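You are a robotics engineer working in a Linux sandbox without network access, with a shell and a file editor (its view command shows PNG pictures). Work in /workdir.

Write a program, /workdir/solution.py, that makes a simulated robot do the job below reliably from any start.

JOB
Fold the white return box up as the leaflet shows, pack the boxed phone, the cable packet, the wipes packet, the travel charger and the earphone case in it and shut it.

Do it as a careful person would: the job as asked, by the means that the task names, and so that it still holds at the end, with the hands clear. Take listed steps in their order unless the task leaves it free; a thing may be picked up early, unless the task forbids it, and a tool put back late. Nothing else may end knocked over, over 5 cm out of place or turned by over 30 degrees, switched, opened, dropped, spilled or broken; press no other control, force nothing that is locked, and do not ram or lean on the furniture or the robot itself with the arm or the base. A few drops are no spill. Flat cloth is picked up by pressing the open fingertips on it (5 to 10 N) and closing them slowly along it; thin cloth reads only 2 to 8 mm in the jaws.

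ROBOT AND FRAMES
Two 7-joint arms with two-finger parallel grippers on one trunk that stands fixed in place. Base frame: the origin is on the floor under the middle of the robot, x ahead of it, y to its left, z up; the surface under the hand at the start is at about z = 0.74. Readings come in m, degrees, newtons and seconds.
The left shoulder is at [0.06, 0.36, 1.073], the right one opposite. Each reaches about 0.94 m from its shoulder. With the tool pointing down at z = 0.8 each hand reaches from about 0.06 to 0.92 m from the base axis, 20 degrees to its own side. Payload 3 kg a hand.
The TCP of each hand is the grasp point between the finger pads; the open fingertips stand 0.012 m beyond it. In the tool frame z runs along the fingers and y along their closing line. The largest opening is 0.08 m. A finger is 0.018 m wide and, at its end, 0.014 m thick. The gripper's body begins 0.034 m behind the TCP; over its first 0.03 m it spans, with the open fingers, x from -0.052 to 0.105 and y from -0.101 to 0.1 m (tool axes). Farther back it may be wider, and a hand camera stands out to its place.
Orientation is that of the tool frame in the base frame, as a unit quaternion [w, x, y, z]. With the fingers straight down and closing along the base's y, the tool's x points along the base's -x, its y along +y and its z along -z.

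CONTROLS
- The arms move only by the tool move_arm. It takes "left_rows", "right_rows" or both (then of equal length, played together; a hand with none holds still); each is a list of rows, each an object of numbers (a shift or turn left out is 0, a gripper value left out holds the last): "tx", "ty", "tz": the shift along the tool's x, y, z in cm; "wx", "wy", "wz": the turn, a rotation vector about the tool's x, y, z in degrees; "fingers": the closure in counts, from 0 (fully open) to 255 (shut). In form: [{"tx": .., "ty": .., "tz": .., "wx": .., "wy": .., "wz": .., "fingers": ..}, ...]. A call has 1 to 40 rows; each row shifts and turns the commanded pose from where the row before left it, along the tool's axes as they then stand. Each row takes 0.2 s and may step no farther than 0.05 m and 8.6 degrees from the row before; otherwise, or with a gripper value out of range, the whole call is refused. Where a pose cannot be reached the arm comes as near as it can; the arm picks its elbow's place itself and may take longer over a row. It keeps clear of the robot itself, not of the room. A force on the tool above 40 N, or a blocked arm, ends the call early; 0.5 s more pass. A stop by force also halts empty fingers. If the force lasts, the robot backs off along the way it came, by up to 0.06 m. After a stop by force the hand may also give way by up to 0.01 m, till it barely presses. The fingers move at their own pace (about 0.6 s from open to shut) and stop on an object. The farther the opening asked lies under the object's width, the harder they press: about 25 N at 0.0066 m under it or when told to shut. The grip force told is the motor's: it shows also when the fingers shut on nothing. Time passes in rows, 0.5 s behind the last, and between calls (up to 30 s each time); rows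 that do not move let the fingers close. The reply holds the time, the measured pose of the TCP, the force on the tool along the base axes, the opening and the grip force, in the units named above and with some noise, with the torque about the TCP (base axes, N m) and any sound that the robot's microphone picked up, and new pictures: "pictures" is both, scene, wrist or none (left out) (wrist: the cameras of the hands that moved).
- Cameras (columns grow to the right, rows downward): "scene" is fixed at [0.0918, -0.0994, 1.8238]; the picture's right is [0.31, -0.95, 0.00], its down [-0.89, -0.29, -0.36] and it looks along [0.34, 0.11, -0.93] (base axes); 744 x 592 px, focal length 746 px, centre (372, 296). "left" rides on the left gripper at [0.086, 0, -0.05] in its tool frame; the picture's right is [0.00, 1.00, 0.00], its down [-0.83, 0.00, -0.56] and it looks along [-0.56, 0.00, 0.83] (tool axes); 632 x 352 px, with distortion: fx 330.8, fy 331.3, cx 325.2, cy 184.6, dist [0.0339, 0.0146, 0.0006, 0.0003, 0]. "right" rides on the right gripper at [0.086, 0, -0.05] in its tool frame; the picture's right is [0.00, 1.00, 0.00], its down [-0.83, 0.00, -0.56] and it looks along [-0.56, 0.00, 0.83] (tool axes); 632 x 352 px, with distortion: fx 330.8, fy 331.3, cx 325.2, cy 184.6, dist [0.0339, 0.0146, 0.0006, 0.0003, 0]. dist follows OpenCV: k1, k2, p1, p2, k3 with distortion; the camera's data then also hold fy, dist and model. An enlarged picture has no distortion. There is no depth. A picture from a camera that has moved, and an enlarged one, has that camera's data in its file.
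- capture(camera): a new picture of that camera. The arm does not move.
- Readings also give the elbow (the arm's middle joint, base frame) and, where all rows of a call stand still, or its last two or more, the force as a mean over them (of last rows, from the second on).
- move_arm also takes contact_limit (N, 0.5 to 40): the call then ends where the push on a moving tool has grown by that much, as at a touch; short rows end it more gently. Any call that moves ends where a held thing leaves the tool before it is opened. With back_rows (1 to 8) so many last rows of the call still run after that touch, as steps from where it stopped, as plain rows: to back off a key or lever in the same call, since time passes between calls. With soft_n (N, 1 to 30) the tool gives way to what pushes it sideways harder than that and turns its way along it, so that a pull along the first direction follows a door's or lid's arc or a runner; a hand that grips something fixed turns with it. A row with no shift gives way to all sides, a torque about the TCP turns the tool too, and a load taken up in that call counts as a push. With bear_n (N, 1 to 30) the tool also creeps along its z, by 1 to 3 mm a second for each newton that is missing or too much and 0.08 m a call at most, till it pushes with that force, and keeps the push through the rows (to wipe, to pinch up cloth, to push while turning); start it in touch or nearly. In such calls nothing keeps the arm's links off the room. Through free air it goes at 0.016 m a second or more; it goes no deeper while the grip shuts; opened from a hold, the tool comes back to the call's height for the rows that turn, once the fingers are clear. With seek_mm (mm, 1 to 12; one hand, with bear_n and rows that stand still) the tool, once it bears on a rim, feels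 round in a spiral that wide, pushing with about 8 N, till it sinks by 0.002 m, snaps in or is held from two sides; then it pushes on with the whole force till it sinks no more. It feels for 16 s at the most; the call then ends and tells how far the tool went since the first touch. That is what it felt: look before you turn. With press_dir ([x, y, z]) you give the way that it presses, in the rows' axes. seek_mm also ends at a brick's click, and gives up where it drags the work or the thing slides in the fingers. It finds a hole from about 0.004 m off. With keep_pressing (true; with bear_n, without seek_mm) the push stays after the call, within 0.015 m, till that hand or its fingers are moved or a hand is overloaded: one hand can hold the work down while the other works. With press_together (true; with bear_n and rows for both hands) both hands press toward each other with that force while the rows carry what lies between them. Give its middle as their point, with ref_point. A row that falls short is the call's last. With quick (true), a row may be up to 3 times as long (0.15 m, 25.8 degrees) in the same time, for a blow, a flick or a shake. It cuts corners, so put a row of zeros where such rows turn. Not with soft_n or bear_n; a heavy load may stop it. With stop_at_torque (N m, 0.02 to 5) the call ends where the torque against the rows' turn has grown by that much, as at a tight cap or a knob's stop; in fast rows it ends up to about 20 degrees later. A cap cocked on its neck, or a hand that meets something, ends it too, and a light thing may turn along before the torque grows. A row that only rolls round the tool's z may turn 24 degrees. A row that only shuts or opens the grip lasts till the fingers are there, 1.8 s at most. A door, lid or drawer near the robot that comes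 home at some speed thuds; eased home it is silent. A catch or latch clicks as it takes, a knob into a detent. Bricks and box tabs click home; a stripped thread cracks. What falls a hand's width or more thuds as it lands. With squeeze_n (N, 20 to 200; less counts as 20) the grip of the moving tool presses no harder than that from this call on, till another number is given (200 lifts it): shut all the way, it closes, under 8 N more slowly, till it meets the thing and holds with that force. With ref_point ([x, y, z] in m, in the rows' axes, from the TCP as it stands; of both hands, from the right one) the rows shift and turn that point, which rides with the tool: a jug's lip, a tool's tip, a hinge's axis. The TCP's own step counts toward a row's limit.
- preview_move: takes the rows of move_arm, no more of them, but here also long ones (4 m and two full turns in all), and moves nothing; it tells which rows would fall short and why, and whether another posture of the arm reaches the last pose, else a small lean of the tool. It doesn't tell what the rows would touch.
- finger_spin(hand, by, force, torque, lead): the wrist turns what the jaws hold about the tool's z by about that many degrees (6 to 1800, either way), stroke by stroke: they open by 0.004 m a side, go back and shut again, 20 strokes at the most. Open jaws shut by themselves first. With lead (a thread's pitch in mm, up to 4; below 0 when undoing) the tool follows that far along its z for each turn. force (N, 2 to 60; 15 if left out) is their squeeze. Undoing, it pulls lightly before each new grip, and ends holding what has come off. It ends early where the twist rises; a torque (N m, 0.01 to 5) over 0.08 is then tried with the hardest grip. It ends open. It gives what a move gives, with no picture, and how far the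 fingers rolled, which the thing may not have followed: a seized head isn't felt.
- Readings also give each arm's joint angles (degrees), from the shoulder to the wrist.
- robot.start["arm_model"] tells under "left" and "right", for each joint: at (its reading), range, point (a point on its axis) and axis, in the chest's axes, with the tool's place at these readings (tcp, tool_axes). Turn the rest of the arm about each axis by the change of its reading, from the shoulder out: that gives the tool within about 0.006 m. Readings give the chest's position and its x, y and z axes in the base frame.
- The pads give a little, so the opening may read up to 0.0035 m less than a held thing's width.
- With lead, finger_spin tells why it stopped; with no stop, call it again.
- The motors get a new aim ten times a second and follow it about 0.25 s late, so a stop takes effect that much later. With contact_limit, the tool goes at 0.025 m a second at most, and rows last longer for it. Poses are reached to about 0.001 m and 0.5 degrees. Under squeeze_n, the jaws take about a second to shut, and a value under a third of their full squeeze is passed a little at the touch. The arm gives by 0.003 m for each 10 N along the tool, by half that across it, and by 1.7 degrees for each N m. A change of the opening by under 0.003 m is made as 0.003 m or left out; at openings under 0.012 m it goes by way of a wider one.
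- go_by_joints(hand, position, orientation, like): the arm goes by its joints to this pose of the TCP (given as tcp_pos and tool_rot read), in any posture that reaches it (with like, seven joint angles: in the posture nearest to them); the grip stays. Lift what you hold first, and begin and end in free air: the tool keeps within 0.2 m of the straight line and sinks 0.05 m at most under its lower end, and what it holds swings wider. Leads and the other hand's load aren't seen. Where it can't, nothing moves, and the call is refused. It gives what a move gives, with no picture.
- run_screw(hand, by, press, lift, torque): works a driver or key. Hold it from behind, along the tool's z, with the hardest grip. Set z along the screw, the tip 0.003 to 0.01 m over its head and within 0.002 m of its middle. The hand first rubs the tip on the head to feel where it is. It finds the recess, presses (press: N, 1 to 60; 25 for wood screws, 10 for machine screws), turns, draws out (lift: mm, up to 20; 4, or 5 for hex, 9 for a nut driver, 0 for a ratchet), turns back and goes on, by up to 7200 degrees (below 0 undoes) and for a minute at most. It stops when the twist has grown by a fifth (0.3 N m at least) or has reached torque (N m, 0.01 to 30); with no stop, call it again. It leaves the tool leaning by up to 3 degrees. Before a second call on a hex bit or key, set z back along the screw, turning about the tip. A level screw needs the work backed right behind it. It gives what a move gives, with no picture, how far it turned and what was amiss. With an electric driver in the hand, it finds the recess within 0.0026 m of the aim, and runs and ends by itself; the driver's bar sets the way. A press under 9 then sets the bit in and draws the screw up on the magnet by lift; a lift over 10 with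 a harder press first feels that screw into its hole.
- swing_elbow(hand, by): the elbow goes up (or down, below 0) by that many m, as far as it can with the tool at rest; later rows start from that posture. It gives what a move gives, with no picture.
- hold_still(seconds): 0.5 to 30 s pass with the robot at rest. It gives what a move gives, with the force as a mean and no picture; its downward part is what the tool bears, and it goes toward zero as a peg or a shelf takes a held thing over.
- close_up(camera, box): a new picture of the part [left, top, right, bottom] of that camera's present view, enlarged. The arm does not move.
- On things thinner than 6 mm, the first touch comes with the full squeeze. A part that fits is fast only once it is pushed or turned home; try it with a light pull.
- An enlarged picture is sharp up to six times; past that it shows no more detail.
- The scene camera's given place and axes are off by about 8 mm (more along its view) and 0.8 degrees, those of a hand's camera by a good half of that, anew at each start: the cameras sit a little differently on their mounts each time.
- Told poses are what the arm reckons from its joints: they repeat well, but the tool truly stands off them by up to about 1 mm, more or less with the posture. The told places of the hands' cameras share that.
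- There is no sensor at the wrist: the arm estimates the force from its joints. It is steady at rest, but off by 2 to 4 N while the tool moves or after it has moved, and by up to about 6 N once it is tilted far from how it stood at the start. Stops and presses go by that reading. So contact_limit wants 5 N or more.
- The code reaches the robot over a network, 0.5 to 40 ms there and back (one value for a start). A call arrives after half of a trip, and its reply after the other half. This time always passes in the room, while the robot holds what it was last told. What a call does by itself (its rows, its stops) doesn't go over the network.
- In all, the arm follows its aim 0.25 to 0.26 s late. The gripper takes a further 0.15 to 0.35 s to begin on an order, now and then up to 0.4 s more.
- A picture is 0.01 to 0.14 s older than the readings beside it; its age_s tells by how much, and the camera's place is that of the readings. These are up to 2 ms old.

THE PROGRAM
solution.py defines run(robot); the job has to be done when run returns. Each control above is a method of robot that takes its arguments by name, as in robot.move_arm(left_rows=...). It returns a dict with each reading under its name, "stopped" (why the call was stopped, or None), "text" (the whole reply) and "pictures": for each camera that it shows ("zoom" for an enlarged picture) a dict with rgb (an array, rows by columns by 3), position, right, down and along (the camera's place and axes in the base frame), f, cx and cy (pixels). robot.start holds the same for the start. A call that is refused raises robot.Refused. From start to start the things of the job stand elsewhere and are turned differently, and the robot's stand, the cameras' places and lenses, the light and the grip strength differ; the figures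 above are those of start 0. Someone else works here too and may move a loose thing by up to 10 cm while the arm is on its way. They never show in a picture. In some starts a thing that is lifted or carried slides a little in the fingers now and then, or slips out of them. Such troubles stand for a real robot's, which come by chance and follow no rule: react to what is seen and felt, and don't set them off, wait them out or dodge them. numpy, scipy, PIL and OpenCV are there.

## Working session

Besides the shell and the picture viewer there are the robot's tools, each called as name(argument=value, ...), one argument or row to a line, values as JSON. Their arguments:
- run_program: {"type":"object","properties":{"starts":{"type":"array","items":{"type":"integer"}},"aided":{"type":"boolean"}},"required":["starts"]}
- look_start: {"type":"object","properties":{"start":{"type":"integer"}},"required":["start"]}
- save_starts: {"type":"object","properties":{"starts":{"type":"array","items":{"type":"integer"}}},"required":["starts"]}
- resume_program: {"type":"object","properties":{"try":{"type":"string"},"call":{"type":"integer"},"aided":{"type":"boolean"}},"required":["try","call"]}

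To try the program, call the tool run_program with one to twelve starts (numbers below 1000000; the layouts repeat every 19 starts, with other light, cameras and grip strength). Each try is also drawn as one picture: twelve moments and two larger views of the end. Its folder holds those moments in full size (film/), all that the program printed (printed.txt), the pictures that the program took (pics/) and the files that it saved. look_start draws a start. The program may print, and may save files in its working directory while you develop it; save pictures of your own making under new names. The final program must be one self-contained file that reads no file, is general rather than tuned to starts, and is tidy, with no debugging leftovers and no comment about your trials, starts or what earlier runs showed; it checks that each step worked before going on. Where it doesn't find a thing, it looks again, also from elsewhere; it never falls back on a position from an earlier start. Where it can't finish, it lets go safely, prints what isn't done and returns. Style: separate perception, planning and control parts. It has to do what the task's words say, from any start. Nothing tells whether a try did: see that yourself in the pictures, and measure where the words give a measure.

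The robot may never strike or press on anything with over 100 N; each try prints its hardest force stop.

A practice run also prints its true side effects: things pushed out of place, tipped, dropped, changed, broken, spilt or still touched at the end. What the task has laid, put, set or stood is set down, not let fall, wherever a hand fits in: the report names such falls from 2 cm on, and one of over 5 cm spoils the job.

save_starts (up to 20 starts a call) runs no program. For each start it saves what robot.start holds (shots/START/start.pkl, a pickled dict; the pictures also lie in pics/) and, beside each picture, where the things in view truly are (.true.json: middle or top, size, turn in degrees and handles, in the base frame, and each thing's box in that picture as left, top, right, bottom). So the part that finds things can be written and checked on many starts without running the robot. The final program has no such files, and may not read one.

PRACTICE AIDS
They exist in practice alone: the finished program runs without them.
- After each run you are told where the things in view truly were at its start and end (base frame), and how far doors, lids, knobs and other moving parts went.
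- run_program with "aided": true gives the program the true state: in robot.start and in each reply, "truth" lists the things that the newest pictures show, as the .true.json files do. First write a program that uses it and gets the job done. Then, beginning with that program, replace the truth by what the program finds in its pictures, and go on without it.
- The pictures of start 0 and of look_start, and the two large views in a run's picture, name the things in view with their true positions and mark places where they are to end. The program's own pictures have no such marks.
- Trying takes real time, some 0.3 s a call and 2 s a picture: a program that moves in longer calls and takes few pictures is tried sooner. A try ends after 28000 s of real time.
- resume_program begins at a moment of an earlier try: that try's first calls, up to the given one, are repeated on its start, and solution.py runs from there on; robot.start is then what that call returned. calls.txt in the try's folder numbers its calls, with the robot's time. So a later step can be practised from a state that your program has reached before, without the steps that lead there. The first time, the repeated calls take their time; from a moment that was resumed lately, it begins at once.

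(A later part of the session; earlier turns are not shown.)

```bash
cd /workdir/dev; cat src/4_plan*
```

```text
# ======================================================================================
# Planning: ways for the arms
# ======================================================================================

TIGHT = -0.012  # the least margin that the arms may still move with
OUTLOOKS = [(0.45, 0.33, 1.15, 0), (0.36, 0.25, 1.2, 10), (0.33, 0.3, 1.1, 0), (0.42, 0.2, 1.25, 0)]


def outlook(hand, number=0):
    """A pose high over the hand's own side of the table, to look from and to wait in."""
    x, y, z, lean = OUTLOOKS[number]
    return Pose(vec(x, SIDE[hand] * y, z), tool(-X, X, lean), OPEN)


def heading(hand, axes):
    """Tool axes as a turn about the vertical, within the range that the hand's wrist covers, and the rest."""
    across = np.cross(axes[:, 2], -UP)
    upright = from_rotvec(across / max(np.linalg.norm(across), 1e-9) * np.degrees(np.arccos(min(1, -axes[2, 2])))) @ axes
    middle = 180 - 80 * SIDE[hand]
    angle = middle + wrap(np.degrees(np.arctan2(upright[1, 0], upright[0, 0])) - middle)
    return angle, turn(UP, -angle) @ axes


def interpolate(hand, start, poses, step=0.04):
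    """The way through these poses in steps that each make one row."""
    rows = []
    for pose in poses:
        end = Pose(*(old if new is None else new for old, new in zip(start[:2], pose)), pose.opening)
        (first, rest), (last, new_rest) = heading(hand, start.axes), heading(hand, end.axes)
        tilt = to_rotvec(rest.T @ new_rest)
        count = max(np.linalg.norm(end.position - start.position) / step, np.hypot(np.linalg.norm(tilt), last - first) / 8)
        for share in np.linspace(0, 1, max(1, int(np.ceil(count - 1e-6))) + 1)[1:]:
            rows.append(Pose(start.position + (end.position - start.position) * share,
                             turn(UP, first + (last - first) * share) @ rest @ from_rotvec(tilt * share), end.opening))
        start = end
    return rows


def clear_height(place, obstacles, radius=0.15, under=0.055):
    """How high the TCP must be at a place for the hand, and all that hangs `under` it within `radius`, to be clear."""
    distance = np.linalg.norm(obstacles[:, :2] - place[:2], axis=1)
    return max(obstacles[distance < radius, 2].max(initial=TABLE_Z + 0.005) + under,
               obstacles[distance < 0.125, 2].max(initial=TABLE_Z) - 0.02)


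def skim(hand, way_points, obstacles, step=0.04, **load):
    """Poses along a way, raised where they would not be clear of the obstacles."""
    rows = way_points[:1] + interpolate(hand, way_points[0], way_points[1:], step)
    heights = [max(row.position[2], clear_height(row.position, obstacles, **load)) for row in rows]
    heights = [max(h - step * max(0, abs(i - j) - 1) for j, h in enumerate(heights)) for i in range(len(rows))]
    return [row.at_height(height).opened(None) for row, height in zip(rows, heights)]


Choice = namedtuple('Choice', 'poses swing margin')


class Planner:
    """Finds postures and ways that keep the arms off the wall, the leaflet and each other."""

    def __init__(self, room):
        self.room = room

    def margin(self, posture, other=None):
        """The room to spare, below 0 where there is too little; a degree at a joint counts as 2 mm."""
        if posture is None:
            return -np.inf
        balls = posture.balls()
        margins = [(posture.play() - 8) * 2 * MM, (posture.ease() - 0.06) * 0.4,
                   (balls[:, 1] - BALL_RADII).min() - self.room.right - 0.008,
                   (self.room.leaflet_gap(balls) - BALL_RADII).min()]
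        if other is not None:
            gaps = np.linalg.norm(balls[:, None] - other.balls(), axis=2) - BALL_RADII[:, None] - BALL_RADII
            margins.append((gaps - np.where(np.outer(BALL_LINKS == 6, BALL_LINKS == 6), 0.01, 0.024)).min())
        return min(margins)

    def follow(self, posture, rows, other=None, enough=-0.03):
        """The least margin on the way through these rows and the last posture; it is not followed below `enough`."""
        least, last = np.inf, None
        for row in rows:
            if last and row is not rows[-1] and (np.abs(row.position - last.position).max() < 0.012
                                                 and np.abs(row.axes - last.axes).max() < 0.06):
                continue
            posture, last = posture.toward(row), row
            least = min(least, self.margin(posture, other))
            if least < enough:
                break
        return least, posture

    def swings(self, posture, pose, other):
        """Chains of postures that lead from this one, with the tool at rest at `pose`, as far as they are clear."""
        least, chains = min(0, self.margin(posture, other)) - 4 * MM, [[posture]]
        for sign in (1, -1):
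            chain, onward = [posture], sign * posture.self_motion()
            while len(chain) < 20:
                motion = chain[-1].self_motion()
                onward = motion * np.sign(motion @ onward)
                chain = chain + [Posture(posture.hand, chain[-1].joints + 12 * onward).toward(pose)]
                if self.margin(chain[-1], other) < least:
                    break
                chains.append(chain)
        return chains

    def choose(self, posture, ways, other, twist, leeway=10, onward=None):
        """One of the ways, which all begin at the posture's pose, and the swing that gets the arm ready for it.

        The first clear choice is taken; swings that end near `twist` come first, and none at all within `leeway`.
        The poses `onward` follow on the way, with another swing between.
        """
        def onward_margin(arrival):
            margin = next((m for joints, m in tried if np.abs(joints - arrival.joints).max() < 20), None)
            if margin is None:
                margin = self.choose(arrival, [onward], other, arrival.twist).margin
                tried.append((arrival.joints, margin))
            return margin

        rows, tried = [interpolate(posture.hand, poses[0], poses, 0.03) for poses in ways], []
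        excuse, best = min(0, self.margin(posture, other) - 2 * MM) * bool(onward), Choice(None, None, -0.03)
        for chain in sorted(self.swings(posture, ways[0][0], other),
                            key=lambda chain: abs(chain[-1].twist - twist) + len(chain) / 2 - leeway * (len(chain) == 1)):
            for poses, steps in zip(ways, rows):
                margin, arrival = self.follow(chain[-1], steps, other, best.margin + MM + excuse)
                margin -= excuse
                if onward and margin > best.margin + MM:
                    margin = min(margin, onward_margin(arrival))
                if margin >= 0:
                    return Choice(poses, chain, 0)
                if margin > best.margin + MM:
                    best = Choice(poses, chain, margin)
        return best

    def room_for(self, hand, poses, other=None):
        """The margin that the arm could keep through these poses."""
        posture = Posture.solve(hand, poses[0])
        return self.choose(posture, [poses], other, 0).margin if posture else -np.inf

    def hub(self, hand):
        """A pose on the hand's own side in which the arm has room to swing and the wrist to turn."""
        return Pose(vec(min(0.52, self.room.leaflet.x - 0.2), SIDE[hand] * 0.26, TABLE_Z + 0.17), tool(SIDE[hand] * Y))

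    def routes(self, hand, start, end, obstacles):
        """Ways for the empty hand: straight, round the leaflet's foot, and by the hub."""
        x, hub = min(start.position[0], end.position[0], self.room.leaflet.x - 0.16), self.hub(hand).position
        detours = [[], [pose.shifted(X * (x - pose.position[0])) for pose in (start, end)],
                   [pose._replace(position=hub) for pose in (start, end)]]
        return [[start, *skim(hand, [start, *detour, end], obstacles), end] for detour in detours]


# ======================================================================================
# Planning: the folds, in the box frame
# ======================================================================================

BACK_HINGE = vec(0, 81.5, 1.5) * MM
WALL, LID = 53 * MM, 153.5 * MM


def way(angle):
    """The unit vector that rises from +y by this angle."""
    return vec(0, *cos_sin(angle))


def touching(point, axes, edge=(0, 0), opening=None):
    """The pose that puts a spot of the fingertips, given by its tool x and y, on a point."""
    return Pose(point - axes @ vec(*edge, TIP), axes, opening)


def pressing(point, axes):
    """The pose that puts the lowest line of the open fingertips on a point."""
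    corners = Pose(np.zeros(3), axes, OPEN).tip_corners()
    return Pose(point - corners[corners[:, 2] < corners[:, 2].min() + 1e-4].mean(0), axes, OPEN)


class Edge(namedtuple('Edge', 'hinge out width camera')):
    """A panel as a hand meets it: a point of its hinge, its way out and width, and where the camera faces."""

    def pad(self, reach, height, lean=2.5, opening=OPEN):
        """The pose with the end of the outer finger's pad that far from the hinge and that high."""
        axes = tool(self.camera, self.out, lean)
        side = np.sign(axes[:, 1] @ self.out)
        return touching(self.hinge + self.out * reach + UP * height, axes, (0, side * opening / 2), opening)

    def lift(self, slack, squeeze, table, top):
        """The arc that raises the panel by friction, pressing `squeeze` into its edge at first, and the way back."""
        def arc(angle, press, low, lean=2.5):
            c, s = cos_sin(angle)
            return self.pad(slack + (self.width - press) * c, table + (self.width - press) * s - low, lean)

        angles = list(np.degrees(vec(0, 4, 8, 13, 18) * MM / self.width))
        angles += list(np.linspace(angles[-1], top, 6)[1:])
        up = [arc(a, squeeze * (1 - ramp(a, 20, 55)), (2.5 + 4 * ramp(a, 0, 45)) * MM, 2.5 + 12 * ramp(a, 15, 60))
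              for a in angles]
        back = [arc(a, -gap * MM, 6 * MM) for a, gap in ((top - 12, 0), (top / 2, 3), (top / 3, 7))]
        return up + [STILL] * 5 + back

    def behind(self, angle):
        """Reach and height of a fingertip that pushes the panel to this angle from outside."""
        c, s = cos_sin(angle)
        if angle <= 90:
            return self.width * c + 1.5 * MM, max(self.width * s - 9.5 * MM, 3 * MM)
        arm = self.width - 11 * MM
        return arm * c + 1.5 * MM * s, 1.5 * MM + arm * s - 1.5 * MM * c

    def bend(self, angle):
        """The pose that pushes the panel to this angle with a pad, or with the fingers' side if they face that way."""
        reach, height = self.behind(angle)
        if self.camera @ self.out < 0.5:
            return self.pad(reach, height, 0)
        return touching(self.hinge + self.out * reach + UP * height, tool(self.camera), (-HALF_FINGER, 0), 0.04)


class Hold(namedtuple('Hold', 'y z camera lean force twist')):
    """Where and how hard the open fingertips press the box down; the hand leans toward its camera's side."""

    def pose(self, rise=0.0):
        """The pose at the spot; `rise` swings the spot up about the back hinge."""
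        point = BACK_HINGE + turn(X, rise) @ (vec(0, self.y, self.z) - BACK_HINGE)
        return pressing(point, tool(self.camera, self.camera, self.lean))


ON_FLOOR = Hold(0, BOARD, Y, 25, 27, 55)
ON_REAR_FLOOR = Hold(0.04, BOARD, Y, 25, 27, 55)
ON_LID = Hold(0.165, BOARD, Y, 15, 27, 40)
ON_LID_ROOT = Hold(0.139, BOARD, -Y, 25, 27, 55)
ON_WALL = Hold(-0.078, 0.057, -Y, 0, 30, 45)
ON_WALL_LEANING = Hold(-0.08, 0.056, -Y, 35, 25, 30)


def side_edge(k, y):
    return Edge(vec(k * 0.1015, y, 0), k * X, WALL, -Y)


def wing_edge(k, y):
    return Edge(vec(k * 0.097, y, 0), k * X, 0.0455, Y)


def flap_edge(camera):
    return Edge(vec(0, 0.288, 0), Y, 0.045, camera)


def inner_edge(camera):
    return Edge(vec(0, -0.138, 0), -Y, 0.055, camera)


def ear_paths(k, end, start=-15, top=153):
    """Fold an ear in with the inner finger while the outer one backs the side wall: way in, last pose, way out."""
    opening, height, wall = 0.054, 0.02, 0.1025

    def contact(angle):
        c, s = cos_sin(angle)
        arm = 0.051 - 0.007 * ramp(angle, 0, 100)  # sliding toward the hinge keeps the ear's foot off the board
        return wall - arm * s + 1.5 * MM * c, 0.078 + arm * c + 1.5 * MM * s + HALF_FINGER

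    def push(angle):
        x, y = contact(angle)
        axes = tool(end * Y, k * X, 11 * (1 - ramp(angle, 60, 100)))
        point = vec(k * (x + FINGER_THICKNESS * (1 - ramp(angle, 80, 100))), end * y, height)
        width = opening - 0.034 * (1 - ramp(angle, 0, 50))
        return touching(point, axes, (0, -np.sign(axes[0, 1] * k) * width / 2), width)

    x, y = contact(top)
    last = Pose(vec(k * (x + wall + MM) / 2, end * y, height + TIP), tool(end * Y), opening)
    first = push(start).shifted(k * X * 0.008)
    way_in = [first.at_height(0.085), first] + [push(angle) for angle in np.linspace(start + 10, 115, 11)] + [last]
    way_out = [push(angle) for angle in np.linspace(115, 70, 4)] + [Pose(push(70).position + UP * 0.06, last.axes)]
    return way_in, last.opened(wall + MM - x), way_out


def front_paths(near):
    """Stand the lifted inner wall up and close in on it; then carry the front wall upright by it, and back a little."""
    edge = inner_edge(near)

    def stand(angle, opening=OPEN):
        c, s = cos_sin(angle)
        return edge.pad(edge.width * c + 1.5 * MM, max(edge.width * s - 0.017, 2 * MM), opening=opening)

    def carry(angle):
        c, s = cos_sin(angle)
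        return Pose(vec(0, -0.0815 - 0.0575 * c, 0.055 * s + 0.036 + TIP), tool(near))

    way_in = [edge.pad(edge.width + 6 * MM, 2 * MM)] + [stand(angle) for angle in np.linspace(10, 85, 8)]
    way_in += [STILL] * 2 + [stand(85, opening) for opening in np.linspace(0.07, 0.02, 6)] + [carry(0).opened(0.012)]
    return way_in, [carry(angle) for angle in np.linspace(0, 88, 12)], [carry(75), carry(60)]


def roll_path(near):
    """Push the front wall upright and roll the inner wall over the ears, until both stand between the fingers."""
    def finger(y, z, opening):
        return touching(vec(0, y - opening / 2, z), tool(near), opening=opening)

    def raised(angle, back=0.0):
        c, s = cos_sin(angle)
        return finger(-0.097 - 0.1115 * c - 1.5 * MM * s - back, max(0.1115 * s - 0.0145, 0.014), 0)

    def rolled(angle, wall, top, opening):
        _, y, z = (vec(0, -0.0815, 0.0015) + WALL * way(180 - wall) + 6.5 * MM * way(180 - wall - top)
                   + 1.5 * MM * way(180 - angle))
        c, s = cos_sin(angle)
        if angle <= 90:
            arm = 0.036 + 0.007 * angle / 90
            return finger(y + arm * s - FINGER_THICKNESS, z + arm * c, opening)
        arm = 0.0295 + 0.0115 * ramp(angle, 90, 140)
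        return finger(y + arm * s, z + arm * c, opening)

    stations = [(15, 72, 10, 20), (30, 80, 10, 44), (45, 85, 10, 44), (60, 87, 10, 44), (70, 88, 15, 44),
                (80, 88, 15, 44), (90, 88, 15, 44), (100, 88, 20, 44), (110, 88, 25, 44), (120, 88, 30, 44),
                (130, 88, 40, 40), (140, 88, 50, 34), (150, 88, 60, 28), (165, 89, 70, 20)]
    path = [raised(35, 6 * MM).at_height(0.142), raised(35, 6 * MM)] + [raised(angle) for angle in np.linspace(35, 75, 5)]
    for i, (angle, wall, top, opening) in enumerate(stations):
        path += [rolled(angle, wall, top, opening * MM)] + [STILL] * (2 if i in (3, 6, 9, 11, 13) else 0)
    return path + [finger(-0.0783, 0.016, 0)]


def lid_point(back, lid, along):
    """The point of the lid's outer face that lies this far from its hinge, at these folds."""
    return BACK_HINGE + WALL * way(back) + along * way(back + lid) + 1.5 * MM * way(back + lid - 90)


def stand_path(box, top):
    """Get the fingers' side under the lid's far end and swing it up about the back hinge, to this angle."""
    root = lid_point(box.fold('back'), box.fold('lid'), LID)
    slope = box.fold('back') + box.fold('lid') + box.fold('flap')
    end = (root if slope > 60 else root + 0.0445 * way(slope)) - BACK_HINGE
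    radius, first = np.linalg.norm(end), np.degrees(np.arctan2(end[2], end[1]))

    def arc(angle, inward=0.0):
        lean = 18 - 6 * ramp(angle, 30, 70)
        point = BACK_HINGE + (radius - inward) * way(angle)
        below = min(0.022, point[2] - 0.009)
        return touching(point - below * way(90 - lean), tool(Y, Y, lean), (-HALF_FINGER, 0), 0.06)

    start = arc(first).shifted(Y * 0.018)
    rise = [arc(angle, 4 * MM * (1 - ramp(angle, 20, 50))) for angle in np.linspace(first + 3, top, 16)]
    return [start.at_height(start.position[2] + 0.08), start, arc(first), arc(first, 4 * MM)] + rise


def crease_path(folds):
    """Push the lid with the fingers' side through these pairs of back and lid folds."""
    return [touching(lid_point(back, lid, 0.132), tool(Y, Y, 12), (-HALF_FINGER, 0)) for back, lid in folds]


def on_lid(near, back, lid, along, lean, inner=False):
    """The open hand astride the back wall, its leading fingertip on the lid by its outer or inner edge."""
    axes = tool(near, Y, lean)
    half = OPEN / 2 + (0 if inner else FINGER_THICKNESS)
    return touching(lid_point(back, lid, along), axes, (0, -np.sign(axes[1, 1]) * half), OPEN)


def caliper(near, lid):
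    """One fingertip holds the lid at this fold while the other finger backs the back wall."""
    c, s = cos_sin(lid)
    return on_lid(near, 90, lid, (OPEN * cos_sin(97 - lid)[0] - 2 * MM + 1.5 * MM * c) / s, 97 - lid, inner=True)


def on_flap(lid, flap):
    """The front hand's fingertips against the flap's outer face."""
    root = BACK_HINGE + WALL * UP + LID * way(90 + lid)
    point = root + (0.032 - 0.005 * ramp(lid, 60, 75)) * way(90 + lid + flap) + 1.5 * MM * way(lid + flap)
    return touching(point, tool(-Y, -Y, 35), (-HALF_FINGER, 0), 0.06)


# ======================================================================================
# Planning: the work place, and where the things are taken and put
# ======================================================================================

BLANK = np.array([(99, -196), (155, -138), (155, 138), (143, 264), (81, 333),
                  (-81, 333), (-143, 264), (-155, 138), (-155, -138), (-99, -196)]) @ np.eye(2, 3) * MM

# Where a thing goes: the jaws close over its length (0) or width (1), along the box's x or y, `offset` from its middle.
Slot = namedtuple('Slot', 'x y span closing offset')
SLOTS = {'wipes packet': Slot(-20 * MM, -37 * MM, 1, X, 0),
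         'earphone case': Slot(-68.5 * MM, -15.5 * MM, 0, Y, 0),
         'travel charger': Slot(71 * MM, 21 * MM, 0, Y, 0),
         'cable packet': Slot(48.5 * MM, -25.5 * MM, 1, Y, -10 * MM),
         'boxed phone': Slot(-22 * MM, 43 * MM, 1, Y, 0)}
GRIP_HEIGHT = 8.5 * MM  # of the fingertips over a thing's foot


def slot_frame(name, frame):
    """A packed thing's frame, for the box at `frame`; it may as well lie turned by 180 degrees."""
    slot = SLOTS[name]
    yaw = 90 * ((slot.closing @ Y > 0.5) == (slot.span == 0))
    return Frame(*frame.to_base(vec(slot.x, slot.y, 0))[:2], frame.yaw + yaw)


def work_frame(room, now):
    """Where to fold: square between the hands, with room for them before the leaflet.

    The near panels' edges either lie well on the table or stand well over its edge.
    """
    yaw = 180 * round(now.yaw / 180)
    y = -0.035 * np.sign(cos_sin(yaw)[0])
    hand = vec(0, y, TABLE_Z + 0.045) + np.outer(np.linspace(-0.15, 0.15, 9), Y)
    xs = [x for x in np.arange(room.near + 0.168, 0.61, 0.003) if room.leaflet_gap(hand + X * (x + 0.255)).min() > 0.002]
    return Frame(min(xs, key=lambda x: abs(x - max(0.53, room.near + 0.185)), default=room.near + 0.132), y, yaw)


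def frames_between(start, end, count):
    return [Frame(*values) for values in np.linspace(start, (end.x, end.y, start.yaw + wrap(end.yaw - start.yaw)), count)]


def cage(k, cameras, gap):
    """Shut fingers in two opposite inner corners of the flat blank, for the front hand and the lid hand."""
    poses = []
    for corner, out, camera in zip(((k * 0.099, -0.138), (-k * 0.098, 0.281)), ((k, -1), (-k, 1)), cameras):
        axes = tool(camera)
        half = np.abs(axes @ vec(HALF_FINGER, FINGER_THICKNESS, 0))[:2]
        poses.append(touching(vec(*(corner + (half + gap) * out), MM), axes, opening=0))
    return poses


class Grip(namedtuple('Grip', 'hand pose width')):
    """How a hand holds a thing: its pose in the thing's frame, and the width between the jaws."""

    def at(self, frame, height=0.0):
        return self.pose.to_base(frame).shifted(UP * height)


def grips(name, frame, hand, spans, offset=0.0, leans=(0,)):
    """Grips on a thing that lies at `frame`; one that leans does so to or from the shoulder, or from the wall."""
    size = THINGS[name].size
    home = frame.from_base(SHOULDER * vec(1, -SIDE[hand], 1)) * vec(1, 1, 0)
    for lean, span, k in itertools.product(leans, spans, (1, -1)):
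        across = (Y, X)[span]
        for toward in [unit(home), across * np.sign(across @ home), -unit(home), Y @ frame.axes] if lean else [X]:
            pose = Pose(across * offset, tool(k * across, toward, lean), min(OPEN, size[span] + 0.024))
            tips = pose.tip_corners()[:, 2]
            pose = pose.shifted(UP * ((3 * MM if lean else GRIP_HEIGHT) - tips.min()))
            if size[span] < OPEN - 0.015 and pose.opened(size[span] - 0.027).tip_corners()[:, 2].max() < size[2] - 4 * MM:
                yield Grip(hand, pose, size[span])


def carry_path(way_points, grip, thing, obstacles):
    """Poses along a way that hold the thing as low as it and the hand safely clear the obstacles."""
    radius = np.linalg.norm(thing.size[:2]) / 2 + np.linalg.norm(grip.pose.position[:2]) + 0.015
    return skim(grip.hand, [pose.at_height(TABLE_Z) for pose in way_points], obstacles, 0.025,
                radius=radius, under=grip.pose.position[2] + 0.012)


def carry_ways(room, box, grip, thing, start, end, obstacles):
    """Ways to carry a thing, straight or past a side of the box: the low and short ones first."""
    middle = interpolate(grip.hand, start, [end], 0.02)
    middle = middle[len(middle) // 2]
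    corners = [box.frame.to_base(vec(k * 0.19, y, 0)) for k in (1, -1) for y in (0.08, 0.2)]
    routes = [[start, end]] + [[start, middle._replace(position=c), end] for c in corners if room.inset(c) > 0.04]
    paths = [carry_path(route, grip, thing, obstacles) for route in routes]
    return sorted(paths, key=lambda path: sum(pose.position[2] - TABLE_Z for pose in path[:-1])
                  + 10 * max(pose.position[2] for pose in path))


def parking_places(room, name, frame, zones):
    """Free places for a thing, clear of these polygons and unlike each other; the near and handy ones come first."""
    def cost(place):
        return (np.hypot(place.x - frame.x, place.y - frame.y) + abs(place.yaw - frame.yaw) / 1500
                + 2 * max(0, place.x - 0.66) + 2 * max(0, 0.42 - place.x) + 2 * max(0, room.right + 0.2 - place.y))

    yaws = [frame.yaw] + [frame.yaw + wrap(yaw - frame.yaw, 180) for yaw in (0, 90)]
    grid = itertools.product(np.arange(room.near, 0.8, 0.015), np.arange(room.right + 0.13, room.left, 0.015), yaws)
    given = []
    for place in sorted((Frame(*values) for values in grid), key=cost):
        corners = THINGS[name].footprint(place)
        if (room.inset(corners).min() > 0.015 and room.leaflet_gap(corners).min() > 0.06
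                and all(polygon_gap(corners, zone) > 0.042 for zone in zones)
                and all(np.hypot(p.x - place.x, p.y - place.y) > 0.05 or p.yaw != place.yaw for p in given)):
            given.append(place)
            yield place
```

```bash
cd /workdir/dev; cat src/5_arms* src/6_work*
```

```text
# ======================================================================================
# Control: the arms
# ======================================================================================

def row_between(start, end):
    shift, twist = (end.position - start.position) @ start.axes * 100, to_rotvec(start.axes.T @ end.axes)
    row = dict(zip(('tx', 'ty', 'tz', 'wx', 'wy', 'wz'), map(float, (*shift, *twist))))
    if end.opening is not None:
        row['fingers'] = int(round(255 * (1 - np.clip(end.opening / OPEN, 0, 1))))
    return row


class Arms:
    """Moves the hands through poses in the base frame and keeps the latest readings."""

    def __init__(self, robot):
        self.robot, self.readings, self.clicks = robot, robot.start, 0
        self.aims = {hand: self.pose(hand) for hand in HANDS}
        self.adrift = set()  # hands whose aim is known only roughly, since a stop

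    def call(self, control, **arguments):
        try:
            reply = getattr(self.robot, control)(**arguments)
        except self.robot.Refused as refusal:
            raise Failed('%s was refused: %s' % (control, refusal))
        self.readings = {**self.readings, **reply}
        self.clicks += reply['text'].count('click')
        return reply

    def pose(self, hand):
        axes = Rotation.from_quat(np.roll(self.readings[hand + '_tool_rot'], -1)).as_matrix()
        return Pose(vec(*self.readings[hand + '_tcp_pos']), axes, self.readings[hand + '_gripper_width'])

    def posture(self, hand):
        return Posture(hand, self.readings[hand + '_joint angles'])

    def force(self, hand):
        return vec(*self.readings[hand + '_ft_force'])

    def picture(self, hand):
        return self.call('capture', camera=hand)['pictures'][hand]

    def wait(self, seconds):
        self.call('hold_still', seconds=seconds)

    def attempt(self, ways, step=0.04, **options):
        """Move the hands together through their poses; return why they stopped early, or None."""
        poses = {hand: interpolate(hand, self.aims[hand], ways[hand], step) for hand in ways}
        count = max(map(len, poses.values()))
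        for first in range(0, count, 40):
            for hand in ways:
                part = (poses[hand] + poses[hand][-1:] * count)[first:min(count, first + 40)]
                options[hand + '_rows'] = [row_between(*pair) for pair in zip([self.aims[hand]] + part, part)]
                self.aims[hand] = part[-1].opened(None)
            reply = self.call('move_arm', **options)
            reason = reply['stopped'] or ('out of reach' if 'out of reach' in reply['text'] else None)
            if reason:
                self.aims, self.adrift = {hand: self.pose(hand).opened(None) for hand in HANDS}, set(HANDS)
                return reason
        return None

    def move(self, ways, step=0.04, **options):
        reason = self.attempt(ways, step, **options)
        if reason:
            raise Failed('the %s hand stopped: %s' % (' or '.join(ways), reason))

    def swing(self, chain):
        """Take the arm through a chain of postures, with the tool at rest; this also makes its aim exact again."""
        hand = chain[0].hand
        aim = self.aims[hand]
        quaternion = np.roll(Rotation.from_matrix(aim.axes).as_quat(), 1)
        for posture in chain[:0:-5][::-1] or chain[:hand in self.adrift]:
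            reply = self.call('go_by_joints', hand=hand, position=aim.position.tolist(),
                              orientation=quaternion.tolist(), like=posture.joints.tolist())
            if reply['stopped']:
                self.aims[hand] = self.pose(hand)
                raise Failed('the %s arm stopped: %s' % (hand, reply['stopped']))
        self.adrift.discard(hand)


# ======================================================================================
# Control: skills that all steps share
# ======================================================================================

class Worker:
    """Keeps what is known of the table, and looks, travels and holds the box down."""

    def __init__(self, robot):
        self.arms = Arms(robot)
        self.eyes = Eyes(self.arms)
        self.room = self.planner = self.box = self.held = None
        self.things, self.packed = {}, []

    @property
    def front_hand(self):
        return 'left' if abs(wrap(self.box.frame.yaw)) > 90 else 'right'

    @property
    def lid_hand(self):
        return OTHER[self.front_hand]

    @property
    def near(self):
        """The box's x or -x, whichever points toward the robot."""
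        return X * SIDE[self.front_hand]

    def insist(self, what, action, done=None, tries=3):
        """Do the action until it goes through and, if there is a test for that, until it is done."""
        for _ in range(tries):
            if done and done():
                return
            try:
                action()
                if not done:
                    return
            except Failed as failure:
                print('Trouble %s: %s.' % (what, failure))
                self.let_go()
        if not (done and done()):
            raise Failed('no success in %s' % what)

    # ---- moving ----

    def in_base(self, poses):
        return [pose.to_base(self.box.frame) for pose in poses]

    def go(self, hand, poses, **options):
        """Move through poses given in the box frame."""
        self.arms.move({hand: self.in_base(poses)}, **options)

    def here(self, hand):
        return self.arms.pose(hand).from_base(self.box.frame)

    def felt(self, hand):
        return self.arms.force(hand) @ self.box.frame.axes

    def floor_under(self, frame):
        """How high a thing at this frame lies over the table."""
        x, y, _ = self.box.frame.from_base(frame.origin)
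        return BOARD if abs(x) < 0.1 and abs(y) < 0.08 else 0.0

    def obstacles(self, apart=None):
        """Points on the box and on the things, but for one."""
        things = [THINGS[name].points(frame) + UP * self.floor_under(frame)
                  for name, frame in self.things.items() if name != apart]
        return np.concatenate([self.box.points(set(PANELS) - {'floor'}), *things])

    def rise(self, hand):
        """Take the hand straight up until it is clear of what is near."""
        aim, now = self.arms.aims[hand], self.arms.pose(hand)
        height = clear_height(now.position, self.obstacles())
        if aim.position[2] < height - 5 * MM:
            self.arms.move({hand: [Pose(now.position + UP * 2 * MM), Pose(now.position).at_height(height)]})

    def plan_trip(self, hand, poses, twist):
        """The route to the first of these poses, and the swing before it, that leave most room for them all."""
        routes = self.planner.routes(hand, self.arms.aims[hand], poses[0], self.obstacles())
        return self.planner.choose(self.arms.posture(hand), routes, self.arms.posture(OTHER[hand]), twist, 25, poses)

    def get_ready(self, hand, choice):
        if choice.margin < TIGHT:
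            raise Failed('the %s arm has no room there' % hand)
        self.arms.swing(choice.swing)

    def travel(self, hand, poses, twist=0):
        """Go through free air to above the first of these poses, and into a posture that suits them all."""
        def fly(trip):
            self.get_ready(hand, trip)
            self.arms.move({hand: trip.poses[1:]})

        height = max(clear_height(poses[0].position, self.obstacles()), poses[0].position[2])
        poses = [poses[0].at_height(height), *poses]
        self.rise(hand)
        trip = self.plan_trip(hand, poses, min(twist, 25))
        if trip.margin < TIGHT:
            fly(self.plan_trip(hand, [self.planner.hub(hand)], 0))
            trip = self.plan_trip(hand, poses, min(twist, 25))
        fly(trip)
        self.get_ready(hand, self.planner.choose(self.arms.posture(hand), [poses], self.arms.posture(OTHER[hand]), twist))

    def approach(self, hand, poses, twist=30):
        """Travel to above the first of these poses in the box frame."""
        self.travel(hand, self.in_base([pose for pose in poses if pose.position is not None]), twist)

    def retire(self, hand, number=0):
        if np.linalg.norm(self.arms.aims[hand].position - outlook(hand, number).position) > MM:
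            self.travel(hand, [outlook(hand, number)])

    def watch(self, hand):
        """Go to where the hand's camera sees the box from the hand's own side, or a raised lid from the near side."""
        place, camera = (-0.13 * Y, -Y) if hand == self.front_hand else (0.28 * Y, Y)
        slope = self.box.fold('back') + self.box.fold('lid')
        if hand == self.lid_hand and slope > 12:
            place, camera = (0.29 if slope < 45 else 0.16) * Y + 0.04 * self.near, self.near
        height = max(0.16, self.box.points()[:, 2].max() - TABLE_Z + 0.06)
        self.approach(hand, [Pose(place + UP * height, tool(camera), OPEN)])

    def let_go(self):
        """Open both hands and take them up, clear of everything."""
        self.forget_hold()
        for hand in HANDS:
            opening = self.arms.pose(hand).opening
            self.arms.attempt({hand: [STILL.opened(min(OPEN, opening + 0.012))]})
            self.rise(hand)

    # ---- looking ----

    def notice(self, view):
        """Note where the things on the table lie, as far as this view shows them whole."""
        for name, frame in self.things.items():
            if name not in self.packed:
                seen = sight_thing(view, name, lambda place: np.linalg.norm(place - frame.origin) < 0.16)
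                if seen and seen.whole > 0.9:
                    self.things[name] = seen.frame

    def look(self, hand, expected=(), move=True):
        """Find the box anew. The folds in `expected` have been worked on, and may be at any angle."""
        if move:
            self.watch(hand)
        guess, views = self.box.folded(dict(expected)), [self.eyes.view(hand)]
        springy = ['back', 'lid'] * ('back' in guess.folds and not guess.fold('tip'))
        unsure = list(dict.fromkeys([*expected, *springy]))
        for shift in (self.near * 0.07 + UP * 0.08, UP * 0.2, None):
            found = locate_box(views, guess, unsure)
            if found:
                self.box = found
                return self.notice(views[-1])
            if shift is not None:
                self.approach(hand, [self.here(hand).shifted(shift)])
                views.append(self.eyes.view(hand))
        raise Failed('the box is not in sight')

    # ---- holding the box down ----

    def hold(self, spot):
        """Press the box down with one hand, watched by the other, which is returned."""
        hand = self.lid_hand if spot.camera[1] > 0 else self.front_hand
        worker = OTHER[hand]
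        if self.held is not spot:
            self.release()
            self.watch(worker)
        for _ in range(3):
            if self.held is spot:
                return worker
            self.approach(hand, [spot.pose()], spot.twist)
            self.look(worker, move=False)
            frame = self.box.frame
            self.press(hand, spot)
            self.look(worker, move=False)
            if np.linalg.norm(self.box.frame.origin - frame.origin) > 8 * MM:
                self.let_go()
                self.watch(worker)
        raise Failed('the box does not stay under the hand')

    def press(self, hand, spot):
        pose = spot.pose()
        rise = self.box.fold('back') + 10 if spot is ON_LID_ROOT else 0
        way_down = [spot.pose(angle).shifted(UP * 0.012) for angle in np.linspace(rise, 0, 1 + int(rise / 8))]
        self.go(hand, [way_down[0].at_height(self.here(hand).position[2]), way_down[0].shifted(UP * 0.03)])
        self.go(hand, way_down + [pose.shifted(UP * 5 * MM)], contact_limit=12)
        self.go(hand, [pose.shifted(UP * MM)])
        before = self.felt(hand)
        pose = pose.shifted(-UP * 6 * MM)
        self.go(hand, [pose], step=3.5 * MM)
        push = self.felt(hand) - before
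        deeper = np.clip((spot.force - push[2]) / max(push[2], 8) * 6 * MM, -3 * MM, 7 * MM)
        self.go(hand, [pose.shifted(vec(*push[:2] / 4000, -deeper))], step=3 * MM)
        if (self.felt(hand) - before)[2] < spot.force / 2:
            raise Failed('the hand does not bear on the box')
        self.held = spot
        if spot is ON_LID_ROOT and 'back' in self.box.folds:
            self.box = self.box.folded({'tip': self.box.fold('back') + 1, 'back': 0, 'lid': 1})

    def forget_hold(self):
        """Once the hand is off, a tray that has reared up drops back and raises the lid instead."""
        self.held = None
        if self.box.fold('tip'):
            self.box = self.box.folded({'back': self.box.fold('tip'), 'lid': 8, 'tip': 0})

    def release(self):
        """Take the holding hand off the box and back to its own side."""
        if self.held:
            hand = self.lid_hand if self.held.camera[1] > 0 else self.front_hand
            lid_was_down = self.box.fold('tip')
            self.forget_hold()
            if lid_was_down:
                self.watch(self.lid_hand)
            self.watch(hand)
```

```bash
cd /workdir/dev; cat src/7_fold*
```

```text
# ======================================================================================
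# Control: folding and shutting the box
# ======================================================================================

CREASE_TIME = 5  # seconds that a fold is kept over-bent, so that it springs back less


class Folder(Worker):
    """The steps of the leaflet."""

    def fold_until(self, name, angle, spot, action, tries=4):
        """Work on a panel, with the box held down at a spot, until it rests at this angle or beyond."""
        what = 'folding the %s' % (name if isinstance(name, str) else name[0])
        self.insist(what, lambda: action(self.hold(spot)), lambda: self.box.fold(name) >= angle, tries)

    def lift(self, name, edge, spot, angle=9):
        """Raise a flat panel off the table by pressing a finger's pad against its edge."""
        def pad_end(hand):
            pose = self.here(hand)
            point = pose.position + pose.axes @ vec(0, np.sign(pose.axes[:, 1] @ edge.out) * OPEN / 2, TIP)
            return (point - edge.hinge) @ edge.out - edge.width, point[2]

        def action(hand):
            way_in = [edge.pad(edge.width + 7 * MM, z * MM) for z in (50, 20, 8, 3, 0, -1.5)]
            self.approach(hand, way_in + edge.lift(0, 0, 0, 52))
            self.go(hand, way_in[:2])
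            self.go(hand, way_in[2:])
            table, before, depth = pad_end(hand)[1], self.felt(hand) @ edge.out, 2.5 * MM
            self.go(hand, [edge.pad(edge.width + d * MM, table - z * MM) for d, z in ((3, 1), (1, 1.5), (-1, 2))]
                    + [edge.pad(edge.width - depth, table - 2.5 * MM)])
            for _ in range(4):
                slack, force = pad_end(hand)[0], self.felt(hand) @ edge.out - before
                squeeze = slack + depth
                more = (18 - force) / np.clip(force / max(squeeze, 0.5 * MM), 1800, 7000)
                if force > 11:
                    break
                depth += min(more, 3 * MM)
                self.go(hand, [edge.pad(edge.width - depth, table - 2.5 * MM)])
            arc = edge.lift(np.clip(slack, -5 * MM, 4 * MM), np.clip(squeeze + more, 2 * MM, 11 * MM), table, 52)
            self.go(hand, arc + [edge.pad(edge.width + 7 * MM, edge.width / 2 + 0.03, 0)])
            self.look(hand, {name: 20})

        self.fold_until(name, angle, spot, action)

    def bend(self, name, edge, spot, top, angle):
        """Push a raised panel over to `top` from outside, so that it springs back to `angle` or beyond."""
        def action(hand):
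            start = np.clip(self.box.fold(name), 8, 70) + 2
            first = edge.bend(start).shifted(edge.out * 7 * MM)
            arc = [edge.bend(a) for a in np.linspace(start, top, 12)]
            self.approach(hand, [first] + arc)
            self.go(hand, [first])
            self.go(hand, arc)
            self.arms.wait(CREASE_TIME)
            self.go(hand, [edge.bend(a) for a in np.linspace(top, 55, 5)] + [edge.bend(55).shifted(UP * 0.04)])
            self.look(hand, {name: angle + 4})

        self.fold_until(name, angle, spot, action)

    def fold_sides(self):
        sides = int(self.near[0]), -int(self.near[0])
        for k in sides:
            self.lift(('side', k), side_edge(k, -0.065), ON_FLOOR)
        for k in sides[::-1]:
            self.bend(('side', k), side_edge(k, 0.02), ON_LID, 151, 79)

    def fold_ears(self, end, spot):
        def action(hand):
            way_in, pinch, way_out = ear_paths(k, end, np.clip(self.box.fold(name) - 15, -15, 50))
            self.approach(hand, way_in)
            self.go(hand, way_in[:2])
            self.go(hand, way_in[2:], step=0.01)
            self.go(hand, [pinch])
            self.arms.wait(CREASE_TIME)
            self.go(hand, way_in[-1:])
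            self.go(hand, way_out)
            self.look(hand, {name: 90})

        for k in int(self.near[0]), -int(self.near[0]):
            name = 'ear', k, end
            self.fold_until(name, 80, spot, action)

    def raise_front_wall(self):
        def action(hand):
            way_in, carry, way_back = front_paths(self.near)
            self.approach(hand, way_in + carry)
            self.go(hand, [way_in[0].shifted(UP * 0.02)])
            self.go(hand, way_in)
            self.go(hand, [STILL.opened(0)], squeeze_n=30)
            self.go(hand, carry)
            self.arms.wait(3)
            self.go(hand, way_back + [STILL.opened(0.05)])
            self.box = self.box.folded({'top': 5})
            self.look(hand, {'front': 44, 'inner': 30})

        self.lift('inner', inner_edge(self.near), ON_REAR_FLOOR)
        self.fold_until('front', 30, ON_REAR_FLOOR, action)

    def lock_front_wall(self):
        """Roll the inner wall over the ears, pinch the two walls together and press until the tabs click home."""
        def action(hand):
            path, clicks = roll_path(self.near), self.arms.clicks
            self.approach(hand, path)
            self.go(hand, path[:2])
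            self.go(hand, path[2:], squeeze_n=35)
            self.arms.wait(3)
            self.go(hand, [STILL.opened(0.015)] + [STILL] * 3)
            self.go(hand, [Pose(vec(0, -0.079, 0.022), None, 0.0075)] + [STILL] * 6)
            for z in (16, 13, 11, 9, 8):
                self.go(hand, [Pose(vec(0, -0.079, z * MM))], step=2 * MM)
                self.arms.wait(1)
                if self.arms.clicks >= clicks + 2 or self.felt(hand)[2] > 33:
                    break
            self.go(hand, [STILL.opened(0.04), STILL, STILL])
            self.box = self.box.folded({'top': 82, 'inner': 98, ('side', 1): 88, ('side', -1): 88})
            self.look(hand, {'front': 90})

        self.fold_until('front', 84, ON_LID, action)

    def raise_lid(self):
        """Stand the back wall and the lid up, with the flap's raised edge as the handle."""
        def action(hand):
            path = stand_path(self.box, 92)
            self.approach(hand, path)
            self.go(hand, path)
            self.arms.wait(1)
            self.go(hand, path[:-6:-1] + [path[-5].shifted(Y * 0.12)])
            self.box = self.box.folded({'back': 24, 'lid': 10})
            self.look(hand)

        self.lift('flap', flap_edge(self.near), ON_LID_ROOT, 15)
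        self.fold_until('back', 15, ON_WALL_LEANING, action)

    def fold_lid_rims(self):
        for k in int(self.near[0]), -int(self.near[0]):
            self.lift(('wing', k), wing_edge(k, 0.206), ON_LID_ROOT)
            self.bend(('wing', k), wing_edge(k, 0.235), ON_LID_ROOT, 152, 81)
        self.bend('flap', flap_edge(Y), ON_LID_ROOT, 108, 54)

    def crease_lid(self):
        def action(hand):
            path = stand_path(self.box, 90) + crease_path((90, lid) for lid in np.linspace(5, 45, 7))
            self.approach(hand, path)
            self.go(hand, path)
            self.arms.wait(3)
            self.go(hand, crease_path([(90, 35), (90, 25), (75, 22), (60, 22), (45, 20), (30, 20)]))
            self.go(hand, [self.here(hand).shifted(vec(0, 0.04, 0.04))])
            self.look(hand, {'back': 36, 'lid': 20})

        self.fold_until('lid', 12, ON_WALL_LEANING, action)

    def tuck_lid(self):
        """Lower the lid with one hand while the other bends the flap in behind the front wall."""
        front, hand, near = self.front_hand, self.hold(ON_WALL_LEANING), self.near
        back = min(30, self.box.fold('back'))
        swing = [on_lid(near, b, 15 + b / 6, 0.135, 35) for b in np.linspace(back, 90, 8)]
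        swing += [on_lid(near, 90, *values) for values in ((36, 0.12, 36), (41, 0.1, 40), (45, 0.085, 45))]
        first = on_lid(near, back, 20, 0.135, 35).shifted(vec(0, 0.015, 0))
        self.approach(hand, [first] + swing + [caliper(near, lid) for lid in (50, 93)])
        self.go(hand, [first.shifted(UP * 0.04), first])
        self.go(hand, swing)
        self.held = None
        self.go(front, [self.here(front).shifted(by * MM) for by in (UP * 3, vec(0, -30, 8))]
                + [Pose(vec(0, -0.14, 0.11), None, 0.06)])
        self.go(hand, [caliper(near, 50).shifted(Y * 4 * MM), caliper(near, 56)], step=0.01)
        self.go(front, [on_flap(56, 55).shifted(vec(0, -0.02, 0.012)), on_flap(56, 55)])
        folds = [(56, flap) for flap in (60, 70, 80, 90, 98, 105, 105)]
        folds += [(58, 107), (60, 108), (63, 108), (66, 108), (66, 108), (69, 108), (72, 107), (75, 106), (75, 106)]
        away = [on_flap(75, 106).shifted(by * MM) for by in (vec(0, -4, 0), vec(0, -38, 10))]
        self.arms.move({front: self.in_base([on_flap(*pair) for pair in folds] + away),
                        hand: self.in_base([caliper(near, lid) for lid in [*(pair[0] for pair in folds), 77, 79]])})
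        self.go(hand, [caliper(near, lid) for lid in (85, 90, 93)], step=3 * MM)
        self.arms.wait(CREASE_TIME)
        self.go(hand, [caliper(near, 93).shifted(vec(0, 3, 5) * MM)])
        self.box = self.box.folded({'flap': 90})
        self.go(hand, [self.here(hand).at_height(0.15)])
        self.look(front, {'back': 90, 'lid': 90})

    def shut(self):
        self.crease_lid()
        self.insist('shutting the lid', self.tuck_lid, lambda: self.box.fold('back') + self.box.fold('lid') > 173)
```

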